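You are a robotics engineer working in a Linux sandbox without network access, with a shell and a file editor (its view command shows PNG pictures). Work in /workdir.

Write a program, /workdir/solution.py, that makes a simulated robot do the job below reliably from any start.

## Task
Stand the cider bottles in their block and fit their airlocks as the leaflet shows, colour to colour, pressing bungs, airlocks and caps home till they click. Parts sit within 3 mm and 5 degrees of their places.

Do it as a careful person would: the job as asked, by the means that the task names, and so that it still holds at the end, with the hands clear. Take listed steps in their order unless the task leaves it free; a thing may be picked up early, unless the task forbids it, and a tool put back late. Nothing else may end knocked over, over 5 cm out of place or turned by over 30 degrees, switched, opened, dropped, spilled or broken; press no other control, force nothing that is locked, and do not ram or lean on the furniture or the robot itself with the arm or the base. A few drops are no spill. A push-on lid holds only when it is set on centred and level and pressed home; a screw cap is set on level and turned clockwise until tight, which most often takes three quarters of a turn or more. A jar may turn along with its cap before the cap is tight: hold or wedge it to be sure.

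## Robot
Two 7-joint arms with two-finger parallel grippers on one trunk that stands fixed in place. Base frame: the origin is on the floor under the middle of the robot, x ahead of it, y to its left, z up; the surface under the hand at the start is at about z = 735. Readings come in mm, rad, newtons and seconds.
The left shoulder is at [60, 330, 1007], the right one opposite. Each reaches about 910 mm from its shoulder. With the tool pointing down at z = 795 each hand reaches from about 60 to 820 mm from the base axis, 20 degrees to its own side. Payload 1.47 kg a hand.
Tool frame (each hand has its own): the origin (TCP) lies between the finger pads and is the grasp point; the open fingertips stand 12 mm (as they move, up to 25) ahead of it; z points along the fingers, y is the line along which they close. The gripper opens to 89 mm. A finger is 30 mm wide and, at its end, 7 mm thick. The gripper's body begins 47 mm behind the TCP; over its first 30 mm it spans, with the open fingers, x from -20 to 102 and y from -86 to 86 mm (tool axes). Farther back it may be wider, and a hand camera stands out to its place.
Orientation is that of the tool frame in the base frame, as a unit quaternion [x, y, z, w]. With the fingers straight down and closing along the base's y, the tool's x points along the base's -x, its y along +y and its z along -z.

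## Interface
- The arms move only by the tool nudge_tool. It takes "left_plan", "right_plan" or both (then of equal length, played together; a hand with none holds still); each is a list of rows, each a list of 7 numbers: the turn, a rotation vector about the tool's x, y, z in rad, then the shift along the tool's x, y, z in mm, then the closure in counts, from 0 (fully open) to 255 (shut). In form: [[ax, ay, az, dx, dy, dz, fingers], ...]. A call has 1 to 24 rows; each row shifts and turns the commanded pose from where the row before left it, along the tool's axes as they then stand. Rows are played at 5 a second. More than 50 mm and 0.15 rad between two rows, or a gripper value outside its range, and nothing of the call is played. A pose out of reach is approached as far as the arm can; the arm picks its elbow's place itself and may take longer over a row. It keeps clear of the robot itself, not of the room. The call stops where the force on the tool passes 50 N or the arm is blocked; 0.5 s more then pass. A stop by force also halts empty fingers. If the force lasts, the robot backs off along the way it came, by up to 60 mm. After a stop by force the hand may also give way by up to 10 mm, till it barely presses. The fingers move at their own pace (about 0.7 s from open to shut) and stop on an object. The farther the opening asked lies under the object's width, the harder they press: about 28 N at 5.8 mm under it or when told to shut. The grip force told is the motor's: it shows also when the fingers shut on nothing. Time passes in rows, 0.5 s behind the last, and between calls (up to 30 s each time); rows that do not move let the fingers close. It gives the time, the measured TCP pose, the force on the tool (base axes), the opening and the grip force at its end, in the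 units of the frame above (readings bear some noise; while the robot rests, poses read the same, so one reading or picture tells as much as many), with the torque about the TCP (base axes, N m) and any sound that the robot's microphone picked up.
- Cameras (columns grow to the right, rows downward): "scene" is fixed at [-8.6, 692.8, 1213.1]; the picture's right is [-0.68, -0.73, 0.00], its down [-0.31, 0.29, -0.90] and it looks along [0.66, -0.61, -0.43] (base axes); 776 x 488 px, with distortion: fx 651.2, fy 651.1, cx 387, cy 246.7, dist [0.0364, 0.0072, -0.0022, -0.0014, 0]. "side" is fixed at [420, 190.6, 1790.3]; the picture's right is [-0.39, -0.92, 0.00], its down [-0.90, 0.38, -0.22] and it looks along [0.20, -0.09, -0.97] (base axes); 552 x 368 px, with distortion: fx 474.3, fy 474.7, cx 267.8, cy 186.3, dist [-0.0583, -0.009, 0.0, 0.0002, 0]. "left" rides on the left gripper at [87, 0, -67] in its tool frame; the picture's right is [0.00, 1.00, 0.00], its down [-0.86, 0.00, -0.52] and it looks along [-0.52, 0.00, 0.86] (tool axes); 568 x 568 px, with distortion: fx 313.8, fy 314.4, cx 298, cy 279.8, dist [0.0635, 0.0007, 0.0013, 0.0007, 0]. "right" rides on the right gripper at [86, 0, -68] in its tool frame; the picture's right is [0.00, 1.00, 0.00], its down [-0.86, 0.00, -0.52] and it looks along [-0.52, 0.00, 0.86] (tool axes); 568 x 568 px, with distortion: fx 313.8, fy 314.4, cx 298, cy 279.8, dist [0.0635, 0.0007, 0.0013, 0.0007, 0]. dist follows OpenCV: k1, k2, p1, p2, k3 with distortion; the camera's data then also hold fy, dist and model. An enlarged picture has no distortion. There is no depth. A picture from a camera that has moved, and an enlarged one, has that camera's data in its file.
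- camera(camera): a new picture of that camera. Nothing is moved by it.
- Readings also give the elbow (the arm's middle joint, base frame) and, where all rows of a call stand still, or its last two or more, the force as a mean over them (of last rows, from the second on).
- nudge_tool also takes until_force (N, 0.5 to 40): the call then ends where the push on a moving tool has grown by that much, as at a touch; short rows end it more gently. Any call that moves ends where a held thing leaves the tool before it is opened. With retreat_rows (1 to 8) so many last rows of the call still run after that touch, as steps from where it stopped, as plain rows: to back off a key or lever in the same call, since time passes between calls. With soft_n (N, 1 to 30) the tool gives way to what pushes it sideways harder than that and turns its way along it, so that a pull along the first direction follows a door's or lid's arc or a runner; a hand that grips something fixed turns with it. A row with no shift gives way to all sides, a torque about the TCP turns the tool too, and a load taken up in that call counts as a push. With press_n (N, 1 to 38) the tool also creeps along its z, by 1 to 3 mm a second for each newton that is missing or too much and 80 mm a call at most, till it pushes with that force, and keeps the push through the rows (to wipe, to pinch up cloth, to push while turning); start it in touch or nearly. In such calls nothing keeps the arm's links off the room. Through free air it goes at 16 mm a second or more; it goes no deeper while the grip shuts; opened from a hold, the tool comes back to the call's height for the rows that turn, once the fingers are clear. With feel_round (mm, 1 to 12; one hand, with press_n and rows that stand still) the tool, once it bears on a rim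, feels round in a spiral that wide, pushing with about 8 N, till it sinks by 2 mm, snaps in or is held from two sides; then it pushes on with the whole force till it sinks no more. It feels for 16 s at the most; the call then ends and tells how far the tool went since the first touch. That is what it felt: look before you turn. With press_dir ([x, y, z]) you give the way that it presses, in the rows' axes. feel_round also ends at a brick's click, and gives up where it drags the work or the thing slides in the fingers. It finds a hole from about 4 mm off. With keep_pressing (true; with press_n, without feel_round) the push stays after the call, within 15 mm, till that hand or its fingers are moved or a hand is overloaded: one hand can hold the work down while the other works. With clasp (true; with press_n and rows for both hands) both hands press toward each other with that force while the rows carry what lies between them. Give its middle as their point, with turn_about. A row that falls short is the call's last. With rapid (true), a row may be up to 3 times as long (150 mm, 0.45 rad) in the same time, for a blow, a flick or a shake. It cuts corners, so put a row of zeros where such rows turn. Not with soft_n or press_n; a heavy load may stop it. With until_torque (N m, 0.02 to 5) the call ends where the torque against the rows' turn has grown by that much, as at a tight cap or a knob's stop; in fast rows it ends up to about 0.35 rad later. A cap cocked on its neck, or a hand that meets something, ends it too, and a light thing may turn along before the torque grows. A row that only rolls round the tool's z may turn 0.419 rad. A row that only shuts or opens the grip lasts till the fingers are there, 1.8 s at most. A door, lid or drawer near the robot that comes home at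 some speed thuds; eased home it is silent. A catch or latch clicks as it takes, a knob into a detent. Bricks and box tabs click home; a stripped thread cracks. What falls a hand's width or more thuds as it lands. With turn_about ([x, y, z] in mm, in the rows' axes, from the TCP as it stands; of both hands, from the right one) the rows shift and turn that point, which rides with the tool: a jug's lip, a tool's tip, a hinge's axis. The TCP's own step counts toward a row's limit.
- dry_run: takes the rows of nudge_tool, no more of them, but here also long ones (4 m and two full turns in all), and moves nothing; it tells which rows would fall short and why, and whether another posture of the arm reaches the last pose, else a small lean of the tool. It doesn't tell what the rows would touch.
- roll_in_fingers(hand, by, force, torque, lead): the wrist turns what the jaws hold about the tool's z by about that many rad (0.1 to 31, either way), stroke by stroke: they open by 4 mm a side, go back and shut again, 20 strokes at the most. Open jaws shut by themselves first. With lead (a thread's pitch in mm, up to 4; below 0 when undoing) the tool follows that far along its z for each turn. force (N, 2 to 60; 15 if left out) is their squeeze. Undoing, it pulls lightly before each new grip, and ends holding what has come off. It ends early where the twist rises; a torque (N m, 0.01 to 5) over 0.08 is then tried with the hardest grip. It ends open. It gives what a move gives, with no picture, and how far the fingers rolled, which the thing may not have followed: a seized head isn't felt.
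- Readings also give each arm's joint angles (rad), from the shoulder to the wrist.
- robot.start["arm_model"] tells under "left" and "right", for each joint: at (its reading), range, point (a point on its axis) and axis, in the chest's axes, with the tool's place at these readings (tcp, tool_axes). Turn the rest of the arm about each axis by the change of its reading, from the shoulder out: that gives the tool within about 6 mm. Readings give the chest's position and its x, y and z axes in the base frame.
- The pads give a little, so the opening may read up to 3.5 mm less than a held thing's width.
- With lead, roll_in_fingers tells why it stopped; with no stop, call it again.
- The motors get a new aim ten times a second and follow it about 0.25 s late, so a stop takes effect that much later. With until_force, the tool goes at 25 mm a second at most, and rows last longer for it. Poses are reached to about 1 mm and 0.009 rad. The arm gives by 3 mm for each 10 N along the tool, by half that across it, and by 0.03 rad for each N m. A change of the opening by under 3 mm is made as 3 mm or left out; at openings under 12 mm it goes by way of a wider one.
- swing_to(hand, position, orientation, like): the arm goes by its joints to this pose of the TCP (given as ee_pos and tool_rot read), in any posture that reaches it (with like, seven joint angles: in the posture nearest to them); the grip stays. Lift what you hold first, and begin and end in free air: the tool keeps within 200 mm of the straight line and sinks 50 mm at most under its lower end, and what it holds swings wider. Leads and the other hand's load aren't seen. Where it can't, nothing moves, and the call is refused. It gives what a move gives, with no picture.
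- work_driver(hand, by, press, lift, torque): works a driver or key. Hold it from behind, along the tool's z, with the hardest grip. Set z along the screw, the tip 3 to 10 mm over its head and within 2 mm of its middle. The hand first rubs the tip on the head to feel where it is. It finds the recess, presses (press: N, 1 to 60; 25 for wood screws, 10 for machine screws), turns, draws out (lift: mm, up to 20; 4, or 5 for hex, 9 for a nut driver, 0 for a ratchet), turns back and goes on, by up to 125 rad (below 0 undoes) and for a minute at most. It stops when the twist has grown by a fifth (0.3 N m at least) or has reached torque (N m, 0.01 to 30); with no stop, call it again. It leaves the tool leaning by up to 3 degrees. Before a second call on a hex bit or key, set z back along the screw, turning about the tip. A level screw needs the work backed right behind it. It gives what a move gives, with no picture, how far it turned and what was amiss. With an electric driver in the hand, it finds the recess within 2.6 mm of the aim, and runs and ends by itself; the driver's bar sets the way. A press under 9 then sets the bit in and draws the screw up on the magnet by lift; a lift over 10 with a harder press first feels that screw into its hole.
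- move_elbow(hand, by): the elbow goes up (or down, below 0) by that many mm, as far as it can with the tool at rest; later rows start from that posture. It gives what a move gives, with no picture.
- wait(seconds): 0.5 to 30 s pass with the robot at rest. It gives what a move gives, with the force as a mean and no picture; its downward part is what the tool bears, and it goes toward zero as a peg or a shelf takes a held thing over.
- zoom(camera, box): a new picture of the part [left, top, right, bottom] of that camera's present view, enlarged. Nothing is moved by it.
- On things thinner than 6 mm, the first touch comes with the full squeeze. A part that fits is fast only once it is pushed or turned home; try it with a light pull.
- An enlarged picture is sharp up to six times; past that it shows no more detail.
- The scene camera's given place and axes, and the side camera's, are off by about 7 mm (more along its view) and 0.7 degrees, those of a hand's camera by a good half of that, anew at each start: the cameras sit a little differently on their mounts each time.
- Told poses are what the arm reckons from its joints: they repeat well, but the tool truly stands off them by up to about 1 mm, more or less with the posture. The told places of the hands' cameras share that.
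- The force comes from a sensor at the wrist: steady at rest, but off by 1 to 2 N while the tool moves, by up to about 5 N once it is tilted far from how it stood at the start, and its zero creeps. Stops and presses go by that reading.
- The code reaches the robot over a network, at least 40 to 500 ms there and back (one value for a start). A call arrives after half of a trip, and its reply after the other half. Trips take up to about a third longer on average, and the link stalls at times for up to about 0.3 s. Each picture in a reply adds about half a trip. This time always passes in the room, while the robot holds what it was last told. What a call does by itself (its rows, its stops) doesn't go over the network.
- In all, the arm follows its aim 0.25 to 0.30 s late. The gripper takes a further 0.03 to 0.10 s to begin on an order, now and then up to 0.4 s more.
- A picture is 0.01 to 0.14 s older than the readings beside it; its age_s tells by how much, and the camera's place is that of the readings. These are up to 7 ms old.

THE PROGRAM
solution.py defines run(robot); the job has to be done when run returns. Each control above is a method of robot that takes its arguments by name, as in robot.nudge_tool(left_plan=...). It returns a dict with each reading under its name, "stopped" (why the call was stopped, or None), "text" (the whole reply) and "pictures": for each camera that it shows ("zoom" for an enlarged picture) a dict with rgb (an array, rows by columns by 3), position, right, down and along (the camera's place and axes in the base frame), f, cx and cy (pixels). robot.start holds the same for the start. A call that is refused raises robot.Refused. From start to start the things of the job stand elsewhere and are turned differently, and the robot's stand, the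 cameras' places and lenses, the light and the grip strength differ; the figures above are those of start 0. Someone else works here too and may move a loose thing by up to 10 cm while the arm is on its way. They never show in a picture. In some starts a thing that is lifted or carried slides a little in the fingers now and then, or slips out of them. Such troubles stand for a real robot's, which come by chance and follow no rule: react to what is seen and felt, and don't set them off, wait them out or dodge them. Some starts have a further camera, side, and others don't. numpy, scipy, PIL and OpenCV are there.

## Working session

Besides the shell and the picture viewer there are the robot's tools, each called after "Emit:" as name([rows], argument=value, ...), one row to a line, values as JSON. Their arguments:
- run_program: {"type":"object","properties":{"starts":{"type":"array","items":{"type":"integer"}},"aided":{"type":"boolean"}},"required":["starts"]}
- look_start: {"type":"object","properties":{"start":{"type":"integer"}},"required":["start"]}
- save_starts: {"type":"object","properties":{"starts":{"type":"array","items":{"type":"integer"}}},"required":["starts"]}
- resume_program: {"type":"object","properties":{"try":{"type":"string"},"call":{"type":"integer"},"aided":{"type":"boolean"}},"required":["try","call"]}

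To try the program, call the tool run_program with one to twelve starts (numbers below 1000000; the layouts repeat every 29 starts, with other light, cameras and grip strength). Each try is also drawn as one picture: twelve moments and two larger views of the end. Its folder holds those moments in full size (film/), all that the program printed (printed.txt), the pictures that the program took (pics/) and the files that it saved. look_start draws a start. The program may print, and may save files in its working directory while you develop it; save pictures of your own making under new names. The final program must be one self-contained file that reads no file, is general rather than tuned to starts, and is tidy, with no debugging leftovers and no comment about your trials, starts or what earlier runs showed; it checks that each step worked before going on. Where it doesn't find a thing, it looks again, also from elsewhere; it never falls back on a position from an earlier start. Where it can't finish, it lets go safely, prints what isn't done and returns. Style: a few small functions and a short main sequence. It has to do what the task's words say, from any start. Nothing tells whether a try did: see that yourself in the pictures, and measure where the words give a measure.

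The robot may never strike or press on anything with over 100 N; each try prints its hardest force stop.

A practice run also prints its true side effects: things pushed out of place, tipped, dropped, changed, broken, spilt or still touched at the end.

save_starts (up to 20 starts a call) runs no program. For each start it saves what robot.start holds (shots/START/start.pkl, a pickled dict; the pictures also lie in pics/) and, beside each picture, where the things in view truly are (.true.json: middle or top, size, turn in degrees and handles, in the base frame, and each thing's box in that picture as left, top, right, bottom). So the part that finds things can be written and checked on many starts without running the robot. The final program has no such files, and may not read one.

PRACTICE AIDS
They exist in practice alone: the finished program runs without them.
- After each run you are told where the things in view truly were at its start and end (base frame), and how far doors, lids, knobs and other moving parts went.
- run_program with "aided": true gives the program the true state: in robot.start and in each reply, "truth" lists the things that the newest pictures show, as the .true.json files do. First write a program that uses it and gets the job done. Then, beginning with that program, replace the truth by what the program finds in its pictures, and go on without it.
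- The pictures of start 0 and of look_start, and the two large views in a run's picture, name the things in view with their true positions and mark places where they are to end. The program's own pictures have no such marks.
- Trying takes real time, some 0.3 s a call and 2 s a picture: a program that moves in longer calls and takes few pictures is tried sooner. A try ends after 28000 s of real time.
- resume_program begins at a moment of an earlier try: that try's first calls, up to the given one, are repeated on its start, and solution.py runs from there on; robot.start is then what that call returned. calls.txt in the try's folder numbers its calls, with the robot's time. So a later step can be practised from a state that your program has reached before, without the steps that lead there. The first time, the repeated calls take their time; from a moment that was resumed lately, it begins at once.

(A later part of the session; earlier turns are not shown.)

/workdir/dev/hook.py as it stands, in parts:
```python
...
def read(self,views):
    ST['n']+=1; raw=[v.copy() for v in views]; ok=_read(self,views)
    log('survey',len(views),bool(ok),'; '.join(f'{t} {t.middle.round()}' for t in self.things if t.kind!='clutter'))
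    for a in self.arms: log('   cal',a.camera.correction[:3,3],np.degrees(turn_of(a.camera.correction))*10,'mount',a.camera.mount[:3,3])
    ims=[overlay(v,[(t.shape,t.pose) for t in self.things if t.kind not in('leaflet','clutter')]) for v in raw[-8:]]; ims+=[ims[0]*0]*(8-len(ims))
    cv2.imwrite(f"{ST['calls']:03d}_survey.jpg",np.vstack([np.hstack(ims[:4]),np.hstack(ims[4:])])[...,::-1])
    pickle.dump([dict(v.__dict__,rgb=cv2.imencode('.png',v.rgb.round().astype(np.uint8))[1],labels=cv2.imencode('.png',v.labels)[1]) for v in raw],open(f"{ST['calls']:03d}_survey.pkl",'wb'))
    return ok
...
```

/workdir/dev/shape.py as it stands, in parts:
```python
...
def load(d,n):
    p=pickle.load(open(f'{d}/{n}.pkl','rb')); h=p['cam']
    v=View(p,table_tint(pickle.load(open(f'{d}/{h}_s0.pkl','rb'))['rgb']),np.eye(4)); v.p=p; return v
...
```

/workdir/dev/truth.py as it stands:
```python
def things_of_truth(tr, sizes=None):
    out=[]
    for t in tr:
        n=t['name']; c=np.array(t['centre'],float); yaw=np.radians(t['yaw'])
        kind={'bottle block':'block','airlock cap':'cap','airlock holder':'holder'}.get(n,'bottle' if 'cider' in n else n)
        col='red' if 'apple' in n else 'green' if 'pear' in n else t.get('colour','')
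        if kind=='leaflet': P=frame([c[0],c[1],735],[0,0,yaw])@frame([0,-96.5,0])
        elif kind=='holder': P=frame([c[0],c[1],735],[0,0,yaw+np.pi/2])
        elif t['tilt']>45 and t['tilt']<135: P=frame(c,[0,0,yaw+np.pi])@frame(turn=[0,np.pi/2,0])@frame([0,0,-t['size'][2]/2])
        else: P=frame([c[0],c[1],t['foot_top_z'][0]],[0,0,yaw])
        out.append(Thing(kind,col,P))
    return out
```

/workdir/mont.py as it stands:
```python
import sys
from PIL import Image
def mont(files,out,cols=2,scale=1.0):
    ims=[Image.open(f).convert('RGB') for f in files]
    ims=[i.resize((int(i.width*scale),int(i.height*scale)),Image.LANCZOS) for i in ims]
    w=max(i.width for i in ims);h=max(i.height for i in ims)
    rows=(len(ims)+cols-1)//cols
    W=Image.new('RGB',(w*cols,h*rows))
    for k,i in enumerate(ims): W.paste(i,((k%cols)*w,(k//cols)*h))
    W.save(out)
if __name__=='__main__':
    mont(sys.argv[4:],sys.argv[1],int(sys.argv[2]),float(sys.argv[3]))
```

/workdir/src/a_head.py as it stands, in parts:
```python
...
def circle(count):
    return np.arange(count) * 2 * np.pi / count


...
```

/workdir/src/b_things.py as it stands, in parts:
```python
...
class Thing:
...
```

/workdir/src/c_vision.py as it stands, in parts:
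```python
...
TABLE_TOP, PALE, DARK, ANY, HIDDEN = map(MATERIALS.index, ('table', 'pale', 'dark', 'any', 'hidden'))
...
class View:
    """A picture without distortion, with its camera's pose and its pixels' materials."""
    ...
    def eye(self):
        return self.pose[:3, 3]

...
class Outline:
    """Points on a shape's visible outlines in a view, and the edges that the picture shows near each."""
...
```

Emit:
run_program(starts=[0], aided=true)

```text
start 0: the program ran to its end; ended at 1013 s after 593 calls; force stops 0; side effects: none; picture: runs/013_start0/film.png
truly, at the start (base frame, mm): bottle block middle [672.0, 91.0, 758.0], turned -96.0 degrees; apple cider bottle middle [538.0, 117.0, 810.0], turned 38.0 degrees; float middle [484.0, 390.0, 752.0], turned -71.0 degrees; pear cider bottle middle [812.0, -89.0, 810.0], turned 100.0 degrees; float middle [558.0, 3.0, 752.0], turned -53.0 degrees; bung middle [686.0, 261.0, 750.0], turned -115.0 degrees; airlock middle [600.0, 303.0, 753.0], turned 157.0 degrees; airlock cap middle [792.0, 45.0, 741.0], turned 23.0 degrees; bung middle [550.0, -242.0, 750.0], turned -7.0 degrees; airlock middle [580.0, -121.0, 753.0], turned 58.0 degrees; airlock cap middle [449.0, -62.0, 741.0], turned 128.0 degrees
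truly, at the end (base frame, mm): bottle block middle [672.0, 91.0, 758.0], turned -96.0 degrees; apple cider bottle middle [685.0, 145.0, 822.0], turned 158.0 degrees; float middle [359.0, -121.0, 752.0], turned -137.0 degrees; pear cider bottle middle [673.0, 35.0, 822.0], turned 106.0 degrees; float middle [526.0, -129.0, 746.0], turned 8.0 degrees; bung middle [685.0, 145.0, 896.0], turned -89.0 degrees; airlock middle [685.0, 145.0, 928.0], turned -180.0 degrees; airlock cap middle [792.0, 45.0, 741.0], turned 23.0 degrees; bung middle [673.0, 35.0, 896.0], turned -3.0 degrees; airlock middle [673.0, 35.0, 928.0], turned -152.0 degrees; airlock cap middle [449.0, -62.0, 741.0], turned 128.0 degrees
calls 593 Trouble: the red bung is not where it was expected.|Trouble: the red bung is not where it was expected.|Trouble: the left arm refused: it found no way there; nothing moved.|Trouble: the red airlock is not where it was expected.|Trouble: the red airlock is not where it was expected.|Trouble: the float is not properly in the hand.|Trouble: no hand can get at the float.|Trouble: the red airlock is no
```

```bash
cd /workdir; ls runs/013_start0 | head -100 | tr '\n' ' '; cut -c1-200 runs/013_start0/log.txt | head -150
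```

```text
031_survey.jpg 031_survey.pkl 037_loc_bottle.jpg 037_loc_bottle.pkl 040_loc_bottle.jpg 040_loc_bottle.pkl 043_grip_bottle.jpg 043_grip_bottle.pkl 047_loc_block.jpg 047_loc_block.pkl 050_grip_bottle.jpg 050_grip_bottle.pkl 055_loc_bottle.jpg 055_loc_bottle.pkl 061_loc_bottle.jpg 061_loc_bottle.pkl 064_loc_bottle.jpg 064_loc_bottle.pkl 067_grip_bottle.jpg 067_grip_bottle.pkl 069_loc_block.jpg 069_loc_block.pkl 072_grip_bottle.jpg 072_grip_bottle.pkl 077_loc_bottle.jpg 077_loc_bottle.pkl 082_loc_bung.jpg 082_loc_bung.pkl 085_loc_bung.jpg 085_loc_bung.pkl 088_grip_bung.jpg 088_grip_bung.pkl 092_loc_bottle.jpg 092_loc_bottle.pkl 095_grip_bung.jpg 095_grip_bung.pkl 102_loc_bung.jpg 102_loc_bung.pkl 108_loc_bung.jpg 108_loc_bung.pkl 111_loc_bung.jpg 111_loc_bung.pkl 114_grip_bung.jpg 114_grip_bung.pkl 116_loc_bottle.jpg 116_loc_bottle.pkl 119_grip_bung.jpg 119_grip_bung.pkl 126_loc_bung.jpg 126_loc_bung.pkl 131_loc_airlock.jpg 131_loc_airlock.pkl 134_loc_airlock.jpg 134_loc_airlock.pkl 137_grip_airlock.jpg 137_grip_airlock.pkl 141_loc_bung.jpg 141_loc_bung.pkl 145_grip_airlock.jpg 145_grip_airlock.pkl 171_survey.jpg 171_survey.pkl 190_survey.jpg 190_survey.pkl 195_loc_airlock.jpg 195_loc_airlock.pkl 198_loc_airlock.jpg 198_loc_airlock.pkl 201_grip_airlock.jpg 201_grip_airlock.pkl 206_loc_bung.jpg 206_loc_bung.pkl 209_grip_airlock.jpg 209_grip_airlock.pkl 214_loc_bung.jpg 214_loc_bung.pkl 220_grip_airlock.jpg 220_grip_airlock.pkl 245_survey.jpg 245_survey.pkl 264_survey.jpg 264_survey.pkl 268_loc_airlock.jpg 268_loc_airlock.pkl 271_loc_airlock.jpg 271_loc_airlock.pkl 274_grip_airlock.jpg 274_grip_airlock.pkl 277_loc_bung.jpg 277_loc_bung.pkl 282_grip_airlock.jpg 282_grip_airlock.pkl 307_survey.jpg 307_survey.pkl 326_survey.jpg 326_survey.pkl 330_loc_airlock.jpg 330_loc_airlock.pkl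 333_loc_airlock.jpg 333_loc_airlock.pkl [31] survey 8 True block [671.  93. 758.]; leaflet [874. 206. 868.]; red bottle [537. 119. 810.]; green bottle [811. -87. 810.]; holder [ 693. -207.  748.]; holder [693. 390. 748.]; red airlock [600. 
[31]    cal [-1.1  5.  -4. ] [-1.5 -1.4  2.3] mount [ 86.   0. -68.]
[31]    cal [1.3 0.8 0.4] [-3.7 -7.  -0.6] mount [ 86.9  -0.1 -67.4]
[31] == pick red bottle [537.3 118.7 810. ] left cost 0.3 phi -0 
[37]    loc red bottle d [-0.5 -0.9  0. ] r [0. 0. 0.] sh0.46 ag0.65 err[-1.2  0.8  0. ] tilt0/0
[40]    loc red bottle d [0.1 0.2 0. ] r [0. 0. 0.] sh0.40 ag0.78 err[-1.1  1.   0. ] tilt0/0
[43]    grip red bottle d [-0.7 -0.   2. ] r [-0.1 -0.2  0. ] sh0.46 ag0.76 err[-0.1  1.2 -1.2] tilt0/0
[47]    loc block d [ 0.2 -0.6 -1.2] r [ 0.   0.  -0.1] sh0.59 ag0.90 err[-0.5  0.9 -1. ] tilt0/0
[50]    grip red bottle d [-2.   0.2  0.1] r [ 0.   0.1 -0.1] sh0.52 ag0.84 err[-1.1  1.3 -1.7] tilt0/0
[52]     l {'until_force': 4} F [ 0.   0.  -2.7] w 27.1 z 903.1  stopped in row 17 (left hand): the force on the tool changed by as much as was asked; the 
[52]    lowered red bottle depth 34 left -0.7 xy [ 1.1 -0.2] w 27.1
[55]    loc red bottle d [ 0.8 -1.  -0. ] r [0. 0. 0.] sh0.28 ag0.77 err[-0.4  0.1 -1.1] tilt0/0
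[55] == pick green bottle [810.7 -86.6 810. ] right cost 0.9 phi -30 
[61]    loc green bottle d [ 0.4 -0.9  0. ] r [0. 0. 0.] sh0.35 ag0.57 err[-0.9  1.5  0. ] tilt0/0
[64]    loc green bottle d [ 0.5 -0.9  0. ] r [0. 0. 0.] sh0.26 ag0.58 err[-0.4  0.6  0. ] tilt0/0
[67]    grip green bottle d [-0.9 -0.1  4.7] r [-0.   2.8 -0. ] sh0.30 ag0.49 err[ 0.4  1.1 -4.9] tilt3/0
[69]    loc block d [-0.4 -0.2  0.1] r [0.  0.  0.2] sh0.69 ag0.90 err[-0.9  0.8 -0.9] tilt0/0
[72]    grip green bottle d [-1.6 -0.2  2.5] r [0.1 1.4 0. ] sh0.33 ag0.59 err[ 0.1  1.6 -7.6] tilt1/3
[74]     r {'until_force': 4} F [-0.4  0.3 -4.9] w 27.1 z 930.1  stopped in row 10 (right hand): the force on the tool changed by as much as was asked; the
[74]    lowered green bottle depth 34 left 22.6 xy [ 0.3 -0.5] w 27.1
[77]    loc green bottle d [0.1 0.2 0.2] r [0. 0. 0.] sh0.31 ag0.68 err[-1.4  0.7 -0.8] tilt0/0
[77] == pick red bung [684.7 261.9 750. ] left cost 0.5 phi -0 
[82]    loc red bung d [0.3 1.4 0. ] r [0. 0. 0.] sh0.75 ag0.94 err[-1.   2.2  0. ] tilt0/0
[85]    loc red bung d [0.6 0.9 0. ] r [0. 0. 0.] sh0.59 ag0.91 err[-0.4  3.2  0. ] tilt0/0
[88]    grip red bung d [-0.2 -0.9  1.9] r [ 0.4 -0.1 -0.1] sh0.73 ag0.77 err[-0.3  1.3 -1.3] tilt0/0
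[92]    loc red bottle d [-0.4 -0.5 -0. ] r [-1.1  0.6  0. ] sh0.37 ag0.71 err[-0.9  0.5 -1.2] tilt1/0
[95]    grip red bung d [ 0.9 -0.1  0.5] r [ 0.   0.1 -0. ] sh0.72 ag0.90 err[-0.2  2.  -1.3] tilt0/0
[97]     l {'until_force': 4} F [-0.5  0.3  0.6] w 27.6 z 925.9  stopped in row 11 (left hand): the force on the tool changed by as much as was asked; the 
[97]    lowered red bung depth 16 left 0.9 xy [0.3 0.1] w 27.6
[98]     l {'press_n': 20} F [-3.4  1.  18.7] w 27.6 z 925.6  
[99]     l {'press_n': 28} F [-1.5  0.2 26.3] w 27.6 z 924.1 snap 
[102]    loc red bung d [-0.2 -0.2 -0.3] r [0. 0. 0.] sh0.73 ag0.96 err[-1.3  1.8 -1.4] tilt0/0
[102] == pick green bung [ 550.5 -238.5  750. ] left cost 0.5 phi -15 
[108]    loc green bung d [ 0.8 -2.8  0. ] r [0. 0. 0.] sh0.83 ag0.97 err[1.3 0.6 0. ] tilt0/0
[111]    loc green bung d [ 0.1 -0.8  0. ] r [0. 0. 0.] sh0.60 ag0.90 err[ 1.3 -0.1  0. ] tilt0/0
[114]    grip green bung d [-2.   0.7  3.8] r [ 0.1 -0.6 -0.1] sh0.87 ag0.76 err[-0.2  0.6 -3.3] tilt1/0
[116]    loc green bottle d [1.3 1.2 0.4] r [-0.1  0.6  0. ] sh0.43 ag0.75 err[-0.1  1.9 -0.5] tilt1/0
[119]    grip green bung d [-0.3 -0.3 -1. ] r [0.1 0.3 0.1] sh0.86 ag0.98 err[-0.4  1.5 -2. ] tilt0/1
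[121]     l {'until_force': 4} F [-1.3 -0.7  1.3] w 28.3 z 927.6  stopped in row 11 (left hand): the force on the tool changed by as much as was asked; the 
[121]    lowered green bung depth 16 left -0.6 xy [-0.4 -0.1] w 28.3
[122]     l {'press_n': 20} F [-3.7  0.4 18.9] w 28.3 z 927.5  
[123]     l {'press_n': 28} F [-2.2  0.3 23.5] w 28.1 z 920.8 snap 
[126]    loc green bung d [-0.5 -0.5 -0.3] r [0. 0. 0.] sh0.88 ag0.98 err[ 0.2  0.5 -0.8] tilt0/0
[126] == pick red airlock [599.8 303.5 752.4] left cost 2.0 phi -75 
[131]    loc red airlock d [0.4 0.3 0. ] r [ 0.   0.  -0.5] sh0.33 ag0.63 err[ 0.1  0.8 -0.6] tilt90/90
[134]    loc red airlock d [0.8 1.  0. ] r [ 0.   0.  -0.8] sh0.37 ag0.55 err[ 1.   1.8 -0.6] tilt90/90
[137]    grip red airlock d [-1.2  0.3  2.1] r [-0.1  0.2 -0.3] sh0.67 ag0.84 err[-1.6  1.4 -2.4] tilt90/90
[141]    loc red bung d [0. 0. 0.] r [0. 0. 0.] sh0.00 ag0.00 err[-1.3  1.8 -1.4] tilt0/0
[141] PRINT Trouble: the red bung is not where it was expected.
[145]    grip red airlock d [-1.1  0.3  1.2] r [-0.  -3.8  0.3] sh0.64 ag0.85 err[-0.2  3.5 -2.4] tilt94/90
[147]    lowered red airlock depth 0 left -2.2 xy [0.9 0.1] w 35.5
[171] survey 8 False block [672.  92. 758.]; red bottle [684. 146. 822.]; green bottle [673.  37. 823.]; red bung [684. 147. 896.]; green bung [674.  37. 896.]; leaflet [872. 208. 868.]; holder [ 694.
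[171]    cal [-1.1  5.  -4. ] [-1.5 -1.4  2.3] mount [ 86.   0. -68.]
[171]    cal [1.3 0.8 0.4] [-3.7 -7.  -0.6] mount [ 86.9  -0.1 -67.4]
[190] survey 16 True block [671.  92. 758.]; red bottle [684. 146. 822.]; green bottle [673.  37. 823.]; red bung [684. 147. 896.]; green bung [674.  37. 896.]; leaflet [872. 208. 868.]; holder [ 694.
[190]    cal [-1.1  5.  -4. ] [-1.5 -1.4  2.3] mount [ 86.   0. -68.]
[190]    cal [1.3 0.8 0.4] [-3.7 -7.  -0.6] mount [ 86.9  -0.1 -67.4]
[190] == pick red airlock [ 355.8 -116.   752.4] left cost 1.7 phi -60 
[195]    loc red airlock d [-1.  -2.3  0. ] r [-0.   0.   0.8] sh0.38 ag0.51 err[-2.2 -1.3 -0.6] tilt90/90
[198]    loc red airlock d [-0.8 -0.1  0. ] r [0.  0.  3.9] sh0.45 ag0.13 err[-3.  -1.4 -0.6] tilt90/90
[201]    grip red airlock d [-0.   0.7  2.4] r [0.1 7.9 0.3] sh0.58 ag0.02 err[ 0.1 -1.7 -3.8] tilt82/89
[206]    loc red bung d [ 0.1 -2.5  0. ] r [ 0. -0. -0.] sh0.78 ag0.24 err[-0.8 -0.3 -0.4] tilt0/0
[209]    grip red airlock d [-3.2 -0.   3. ] r [ 0.  -2.7  0. ] sh0.63 ag-0.28 err[-0.6 -2.1 -2.4] tilt3/7
[211]     l {'until_force': 4} F [-0.3  0.7  1.8] w 34.3 z 979.6  stopped in row 7 (left hand): the force on the tool changed by as much as was asked; the c
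[211]    lowered red airlock depth 20 left 17.6 xy [1.1 0.9] w 34.3
[214]    loc red bung d [0. 0. 0.] r [-0.  0. -0.] sh0.00 ag0.00 err[-0.8 -0.3 -0.4] tilt0/0
[214] PRINT Trouble: the red bung is not where it was expected.
[220]    grip red airlock d [-0.6 -1.1 -2.2] r [ 0.1 -3.5 -0.1] sh0.71 ag0.66 err[-1.3  0.5 -1.9] tilt93/94
[222]     l {'until_force': 4} F [ 0.3  0.7 -1. ] w 34.3 z 766.8  stopped in row 5 (left hand): the force on the tool changed by as much as was asked; the c
[222]    lowered red airlock depth 0 left -1.7 xy [0.1 0. ] w 34.3
[245] survey 8 False block [672.  92. 758.]; red bottle [684. 146. 822.]; green bottle [673.  38. 823.]; red bung [684. 145. 896.]; green bung [674.  37. 896.]; leaflet [872. 208. 868.]; holder [ 693.
[245]    cal [-1.1  5.  -4. ] [-1.5 -1.4  2.3] mount [ 86.   0. -68.]
[245]    cal [1.3 0.8 0.4] [-3.7 -7.  -0.6] mount [ 86.9  -0.1 -67.4]
[264] survey 16 False block [672.  92. 758.]; red bottle [684. 146. 822.]; green bottle [673.  37. 823.]; red bung [684. 145. 896.]; green bung [674.  37. 896.]; leaflet [872. 208. 868.]; holder [ 693
[264]    cal [-1.1  5.  -4. ] [-1.5 -1.4  2.3] mount [ 86.   0. -68.]
[264]    cal [1.3 0.8 0.4] [-3.7 -7.  -0.6] mount [ 86.9  -0.1 -67.4]
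[264] == pick red airlock [333.2 120.1 752.4] left cost 1.7 phi -60 
[268]    loc red airlock d [ 2.1 -0.9  0. ] r [ 0.   0.  -0.6] sh0.39 ag0.56 err[1.3 0.2 0.4] tilt90/90
[271]    loc red airlock d [-0.1  0.1  0. ] r [ 0. -0.  1.] sh0.38 ag0.60 err[1.2 0.3 0.4] tilt90/90
[274]    grip red airlock d [-1.3 -0.2  5.7] r [-0.1  2.7 -0.1] sh0.53 ag0.66 err[-3.   0.4 -3.6] tilt87/90
[277]    loc red bung d [-0.2  2.2  0.1] r [-0.  -0.2 -0. ] sh0.94 ag0.92 err[-0.8  2.1 -0.3] tilt0/0
[278] PRINT Trouble: the left arm refused: it found no way there; nothing moved.
[282]    grip red airlock d [0.2 0.1 0.6] r [0.1 0.5 0.3] sh0.63 ag0.72 err[-2.6  1.5 -4. ] tilt89/93
[284]     l {'until_force': 4} F [ 0.   0.1 -0.9] w 34.3 z 769.7  stopped in row 5 (left hand): the force on the tool changed by as much as was asked; the c
[284]    lowered red airlock depth 0 left -2.0 xy [ 0.1 -0.3] w 34.3
[307] survey 8 False block [672.  92. 758.]; red bottle [684. 146. 822.]; green bottle [673.  37. 823.]; red bung [684. 147. 896.]; green bung [674.  37. 896.]; leaflet [872. 208. 868.]; holder [ 693.
[307]    cal [-1.1  5.  -4. ] [-1.5 -1.4  2.3] mount [ 86.   0. -68.]
[307]    cal [1.3 0.8 0.4] [-3.7 -7.  -0.6] mount [ 86.9  -0.1 -67.4]
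[326] survey 16 False block [672.  92. 758.]; red bottle [684. 146. 822.]; green bottle [673.  37. 823.]; red bung [684. 147. 896.]; green bung [674.  37. 896.]; leaflet [872. 208. 868.]; holder [ 694
[326]    cal [-1.1  5.  -4. ] [-1.5 -1.4  2.3] mount [ 86.   0. -68.]
[326]    cal [1.3 0.8 0.4] [-3.7 -7.  -0.6] mount [ 86.9  -0.1 -67.4]
[326] == pick red airlock [334.9 120.4 752.4] left cost 1.6 phi -60 
[330]    loc red airlock d [ 1.6 -0.6  0. ] r [ 0.   0.  -0.9] sh0.39 ag0.57 err[1.5 0.7 0.4] tilt90/90
[333]    loc red airlock d [0.7 4.2 0. ] r [ 0.   0.  -7.1] sh0.38 ag0.46 err[2.2 4.9 0.4] tilt90/90
[336]    grip red airlock d [-5.4 -0.4  5.9] r [ 0. -5.  0.] sh0.50 ag0.70 err[-5.5  0.3 -2. ] tilt95/90
[339]    loc red bung d [0.3 0.4 0. ] r [-0. -0. -0.] sh0.93 ag0.73 err[-0.4  2.4 -0.3] tilt0/0
[342]    grip red airlock d [-0.2  0.2 -1. ] r [-0.   0.3  0. ] sh0.47 ag-0.10 err[ 2.6  1.4 -6.1] tilt0/5
[344]     l {'until_force': 4} F [-0.7  0.9  1.8] w 34.3 z 957.7  stopped in row 12 (left hand): the force on the tool changed by as much as was asked; the 
[344]    lowered red airlock depth 20 left -3.1 xy [0.2 0.3] w 34.3
[345]     l {'press_n': 20} F [-2.7  1.8 17.6] w 34.3 z 954.6  
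[346]     l {'press_n': 28} F [-0.9  1.1 26.9] w 34.3 z 953.4 snap 
[349]    loc red airlock d [-0.   0.2 -0.6] r [0. 0. 0.] sh0.58 ag-0.13 err[-0.4  2.6 -0.4] tilt0/0
[349] == pick green airlock [ 580.2 -118.6  752.4] left cost 2.0 phi 60 
[355]    loc green airlock d [ 0.3 -1.8  0. ] r [0.  0.  0.6] sh0.65 ag0.91 err[ 0.6  0.5 -0.6] tilt90/90
[358]    loc green airlock d [-0.5  0.7  0. ] r [ 0.   0.  -0.7] sh0.66 ag0.90 err[ 0.1  1.2 -0.6] tilt90/90
[361]    grip green airlock d [-0.4 -0.4  0.8] r [-0.2 -0.4  0.5] sh0.88 ag0.97 err[ 0.9  0.7 -2.2] tilt90/90
[367]    loc green bung d [-0.8  0.1 -0.6] r [-0.1  0.2 -0. ] sh0.88 ag0.59 err[-0.2  1.1 -0.3] tilt0/0
[370]    grip green airlock d [1.2 1.  0.1] r [-0.3  0.   0.2] sh0.83 ag0.95 err[ 1.2  2.7 -1.5] tilt0/0
[372]     l {'until_force': 4} F [0.2 1.6 1. ] w 34.3 z 956.5  stopped in row 12 (left hand): the force on the tool changed by as much as was asked; the 
[372]    lowered green airlock depth 20 left 0.2 xy [0.7 0.5] w 34.3
[373]     l {'press_n': 20} F [-1.5  2.5 19.3] w 34.3 z 955.0 snap 
[376]    loc green airlock d [ 0.8  0.5 -1.5] r [0. 0. 0.] sh0.57 ag0.92 err[ 0.7  2.6 -1.3] tilt0/0
[376] == pick float [557.6   4.8 752.5] left cost 0.6 phi 15 
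[379]    loc float d [-1.7 -0.7  0. ] r [0. 0. 0.] sh0.42 ag0.62 err[-2.1  1.1  0.5] tilt0/0
[382]    loc float d [0.8 0.4 0. ] r [0. 0. 0.] sh0.41 ag0.58 err[-1.3  1.5  0.5] tilt0/0
[385]    grip float d [-1.8  0.   2.9] r [ 0.1  1.4 -0. ] sh0.48 ag0.51 err[ 0.9  1.1 -2.6] tilt1/0
[389]    loc red airlock d [-0.5 -1.3 -0.7] r [ 0.  -0.1  0. ] sh0.49 ag-0.26 err[-0.9  1.3 -1. ] tilt0/0
[389] PRINT Trouble: the red airlock is not where it was expected.
[395]    grip float d [-1.7  0.5  1. ] r [-0.3 -1.8  0.1] sh0.55 ag0.91 err[-1.4  2.  -2.4] tilt2/1
[397]     l {'until_force': 4} F [ 0.2  0.1 -0.5] w 22.8 z 786.5  stopped in row 5 (left hand): the force on the tool changed by as much as was asked; the c
[397]    lowered float depth 0 left -3.0 xy [-0.1 -0.7] w 22.8
[420] survey 8 False block [672.  92. 758.]; red bottle [684. 146. 822.]; green bottle [673.  37. 823.]; red bung [685. 147. 896.]; green bung [673.  37. 896.]; red airlock [685. 147. 928.]; green air
[420]    cal [-1.1  5.  -4. ] [-1.5 -1.4  2.3] mount [ 86.   0. -68.]
[420]    cal [1.3 0.8 0.4] [-3.7 -7.  -0.6] mount [ 86.9  -0.1 -67.4]
[439] survey 16 False block [672.  92. 758.]; red bottle [684. 146. 822.]; green bottle [673.  37. 823.]; red bung [685. 147. 896.]; green bung [673.  37. 896.]; red airlock [685. 148. 928.]; green ai
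[439]    cal [-1.1  5.  -4. ] [-1.5 -1.4  2.3] mount [ 86.   0. -68.]
[439]    cal [1.3 0.8 0.4] [-3.7 -7.  -0.6] mount [ 86.9  -0.1 -67.4]
[439] == pick float [441.1  58.9 752.5] left cost 0.4 phi -15 
[445]    loc float d [-0.9  0.4  0. ] r [0. 0. 0.] sh0.50 ag0.66 err[-0.8  1.3  0.5] tilt0/0
[448]    loc float d [0.3 1.  0. ] r [0. 0. 0.] sh0.47 ag0.37 err[-0.4  2.3  0.5] tilt0/0
[451]    grip float d [-1.9 -0.6  2.5] r [0.1 1.3 0.2] sh0.49 ag0.28 err[-0.5  0.2 -3.3] tilt1/0
[456]    loc red airlock d [ 0.2 -1.6 -0.1] r [-0. -0. -0.] sh0.60 ag-0.45 err[-0.2  1.  -0.5] tilt0/0
[456] PRINT Trouble: the red airlock is not where it was expected.
[461]    grip float d [-0.1  1.1  0.1] r [-0.4 -0.6 -0.4] sh0.53 ag0.47 err[ 0.   1.9 -3.3] tilt1/1
[463]    lowered float depth 0 left -3.2 xy [-0.  -0.1] w 22.3
[487] survey 8 True block [672.  92. 758.]; red bottle [684. 146. 822.]; green bottle [673.  37. 823.]; red bung [685. 147. 896.]; green bung [673.  37. 896.]; red airlock [685. 147. 928.]; green airl
[487]    cal [-1.1  5.  -4. ] [-1.5 -1.4  2.3] mount [ 86.   0. -68.]
[487]    cal [1.3 0.8 0.4] [-3.7 -7.  -0.6] mount [ 86.9  -0.1 -67.4]
[487] == pick float [ 540.1 -119.4  752.5] left cost 0.4 phi -15 
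[494]    loc float d [-0.9 -1.5  0. ] r [0. 0. 0.] sh0.57 ag0.78 err[-0.8  0.1  0.5] tilt0/0
[497]    loc float d [-0.3 -0.6  0. ] r [0. 0. 0.] sh0.45 ag0.54 err[-1.2 -0.5  0.5] tilt0/0
[499]     l {} F [ 0.1  0.6 -0.2] w 0.0 z 841.5  stopped in row 4 (left hand): the held thing left the tool; the commanded pose is now the 
[499] PRINT Trouble: the float is not properly in the hand.
[521] survey 8 True block [672.  93. 758.]; red bottle [684. 146. 822.]; green bottle [673.  38. 823.]; red bung [685. 148. 896.]; green bung [673.  37. 896.]; red airlock [685. 148. 928.]; green airl
[521]    cal [-1.1  5.  -4. ] [-1.5 -1.4  2.3] mount [ 86.   0. -68.]
[521]    cal [1.3 0.8 0.4] [-3.7 -7.  -0.6] mount [ 86.9  -0.1 -67.4]
[521] PRINT Trouble: no hand can get at the float.
[543] survey 8 True block [671.  92. 758.]; red bottle [684. 146. 822.]; green bottle [673.  37. 823.]; red bung [684. 147. 896.]; green bung [673.  37. 896.]; red airlock [684. 148. 928.]; green airl
[543]    cal [-1.1  5.  -4. ] [-1.5 -1.4  2.3] mount [ 86.   0. -68.]
[543]    cal [1.3 0.8 0.4] [-3.7 -7.  -0.6] mount [ 86.9  -0.1 -67.4]
```

```bash
cd /workdir; tail -n +151 runs/013_start0/log.txt | grep -v cal | cut -c1-200; grep survey runs/013_start0/log.txt | sed 's/block.*leaflet//' | cut -c1-330 | sed -n '2,5p;8,12p'; cd runs/013_start0; python3 ../../mont.py ../../m.png 5 0.6 067_*.jpg 072_*.jpg 114_*.jpg 141_*.jpg 198_*.jpg 201_*.jpg 206_*.jpg 209_*.jpg 274_*.jpg 333_*.jpg 336_*.jpg 342_*.jpg 385_*.jpg 389_*.jpg 451_*.jpg
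```

```text
[543] == pick float [484.3 390.4 752.5] left cost 0.5 phi -15 
[549]    loc float d [-1.9  0.   0. ] r [0. 0. 0.] sh0.43 ag0.60 err[-1.5  0.4  0.5] tilt0/0
[552]    loc float d [-1.  -0.6  0. ] r [0. 0. 0.] sh0.40 ag0.22 err[-2.5 -0.1  0.5] tilt0/0
[555]    grip float d [-1.   0.6  2.8] r [-0.2  2.6 -0.2] sh0.40 ag0.39 err[-1.5  1.1 -2.4] tilt3/0
[559]    loc red airlock d [ 0.4 -1.3 -0.2] r [ 0. -0. -0.] sh0.60 ag-0.45 err[-0.2  1.2 -0.6] tilt0/0
[559] PRINT Trouble: the red airlock is not where it was expected.
[565]    grip float d [-0.  -0.4 -0. ] r [ 0.2 -1.5  0.2] sh0.48 ag0.60 err[-0.3  0.7 -2.8] tilt2/2
[567]     l {'until_force': 4} F [0.5 0.7 0.1] w 22.3 z 786.8  stopped in row 5 (left hand): the force on the tool changed by as much as was asked; the c
[567]    lowered float depth 0 left -2.7 xy [-1.1  0.3] w 22.3
[591] survey 8 True block [672.  92. 758.]; red bottle [684. 146. 822.]; green bottle [673.  37. 823.]; red bung [685. 147. 896.]; green bung [673.  37. 896.]; red airlock [685. 148. 928.]; green airl
[591] PRINT Trouble: no hand can get at the float.
[591] PRINT Not done: red float, green float, red cap, green cap
[593] cpu 289 wall 1858
[171] survey 8 False  [872. 208. 868.]; holder [ 694. -208.  748.]; holder [693. 390. 748.]; red airlock [ 356. -116.  752.]; green airlock [ 580. -119.  752.]; red cap [792.  47. 742.]; green cap [449. -60. 742.]; float [558.   5. 753.]
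[190] survey 16 True  [872. 208. 868.]; holder [ 694. -210.  748.]; holder [693. 391. 748.]; red airlock [ 356. -116.  752.]; green airlock [ 580. -119.  752.]; red cap [792.  47. 742.]; green cap [449. -60. 742.]; float [558.   4. 753.]; float [ 220. -503.  746.]
[245] survey 8 False  [872. 208. 868.]; holder [ 693. -208.  748.]; holder [693. 390. 748.]; green airlock [ 580. -119.  752.]; red cap [791.  47. 742.]; green cap [449. -60. 742.]; float [353. 122. 746.]; float [558.   5. 753.]
[264] survey 16 False  [872. 208. 868.]; holder [ 693. -208.  748.]; holder [693. 390. 748.]; red airlock [333. 120. 752.]; green airlock [ 580. -119.  752.]; red cap [791.  47. 742.]; green cap [449. -60. 742.]; float [558.   5. 753.]
[420] survey 8 False  [872. 208. 868.]; holder [ 693. -208.  748.]; holder [693. 390. 748.]; red cap [792.  46. 742.]; green cap [449. -60. 742.]; float [442.  59. 753.]
[439] survey 16 False  [872. 208. 868.]; holder [ 693. -208.  748.]; holder [694. 391. 748.]; red cap [791.  47. 742.]; green cap [449. -60. 742.]; float [441.  59. 753.]
[487] survey 8 True  [874. 206. 868.]; holder [ 694. -208.  748.]; holder [693. 390. 748.]; red cap [792.  47. 742.]; green cap [449. -60. 742.]; float [ 540. -119.  753.]; float [485. 390. 753.]
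[521] survey 8 True  [874. 208. 868.]; holder [ 693. -207.  748.]; holder [693. 389. 748.]; red cap [792.  47. 742.]; green cap [449. -60. 742.]; float [ 526. -127.  746.]; float [ 223. -499.  746.]
[543] survey 8 True  [874. 206. 868.]; holder [ 693. -208.  748.]; holder [694. 390. 748.]; red cap [791.  47. 742.]; green cap [449. -60. 742.]; float [ 526. -127.  746.]; float [484. 390. 753.]
```

View /workdir/m.png

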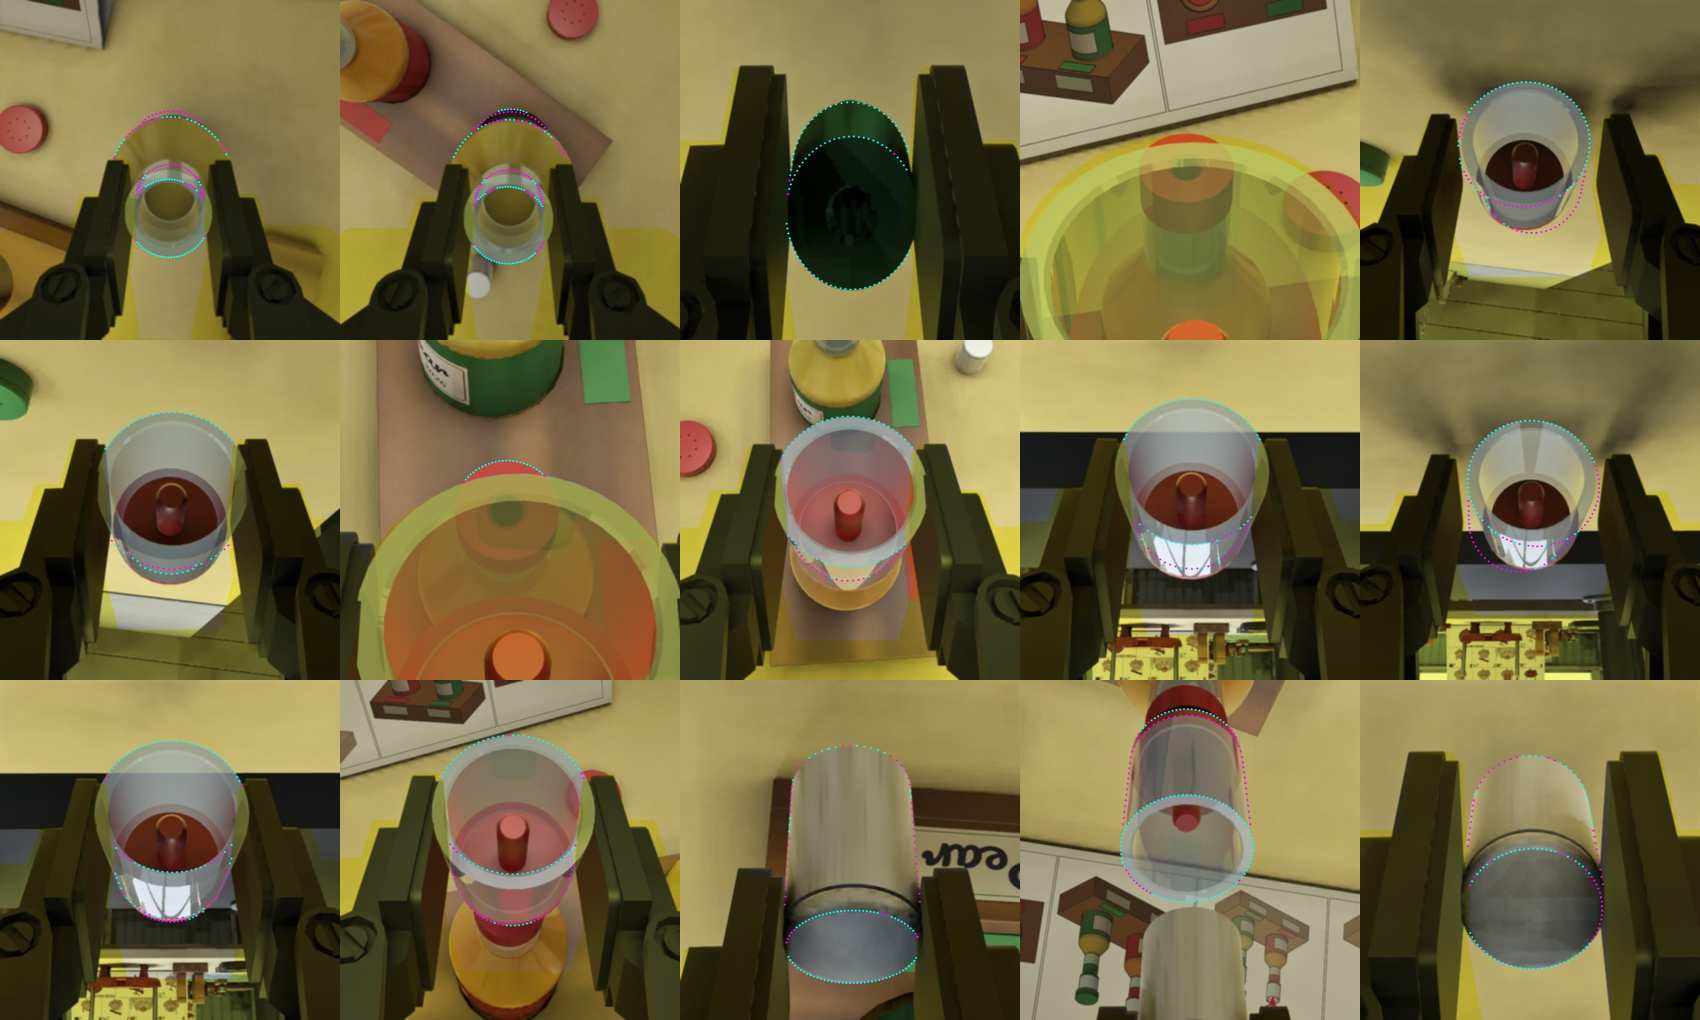

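```bash
cd /workdir; export OMP_NUM_THREADS=1; cat > dev/w.py <<'E'
import sys,pickle,glob,time,os
for m in sorted(glob.glob('/workdir/src/*.py')): exec(open(m).read())
exec(open('/workdir/dev/truth.py').read())
from PIL import Image
np.set_printoptions(precision=2,suppress=True,linewidth=220)
L=pickle.load(open('/workdir/dev/layouts.pkl','rb'))
def rec(f,mask=False):
    r=pickle.load(open(f,'rb')); p=dict(r['pic'],rgb=cv2.imdecode(r['png'],1)); v=View(p,r['tint'],np.eye(4)); v.pose=r['pose']; v.raw=p['rgb']
    if mask: v.labels[np.unpackbits(r['hidden']).reshape(v.labels.shape)>0]=HIDDEN
    r['view']=v; r['t']=Thing(*r['thing']); return r
def overlay(v,items,k=1):
    im=cv2.resize(np.clip(v.rgb,0,255).astype(np.uint8),None,fx=k,fy=k)
    for shape,pose in items:
        o=Outline(v,shape,pose,1.0)
        good=(o.strengths*(np.abs(o.offsets)<.3+.6*o.grain)).max(1) if len(o.points) else []
        for p,g in zip(o.pixels,good): cv2.circle(im,tuple(np.round(((p+.5)*k-.5)*16).astype(int)),20,(0,255,255) if g>.4 else (255,0,255),-1,cv2.LINE_AA,4)
    return im
def montage(ims,cols,size=420,name='m.png'):
    ims=[cv2.resize(i,(size,size),interpolation=cv2.INTER_AREA) for i in ims]; ims+=[ims[0]*0]*(-len(ims)%cols)
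    Image.fromarray(np.vstack([np.hstack(ims[i:i+cols]) for i in range(0,len(ims),cols)])).save(name)
def survey(f):
    out=[]
    for d in pickle.load(open(f,'rb')):
        v=View.__new__(View); v.__dict__.update(d,rgb=cv2.imdecode(d['rgb'],1).astype(np.float32),labels=cv2.imdecode(d['labels'],0)); out.append(v)
    return out
E
cat > dev/w1.py <<'E'
exec(open('/workdir/dev/w.py').read())
ims=[]
for n in sys.argv[1:]:
    r=rec(glob.glob(f'runs/013_start0/{n}_*.pkl')[0]); im=r['view'].raw.astype(float); ims.append(np.clip(255*(im/im.max())**.7,0,255).astype(np.uint8))
montage(ims,4,425)
E
python3 dev/w1.py 361 370 342 456 092 116 043 367 382 395 095 131; grep -n "^27[6-9]\b\|^ *27[6-9]" runs/013_start0/calls.txt | cut -c1-400
```

```text
276:276 482.5 s swing_to
277:277 482.6 s zoom
278:278 486.1 s swing_to
279:279 487.8 s swing_to
```

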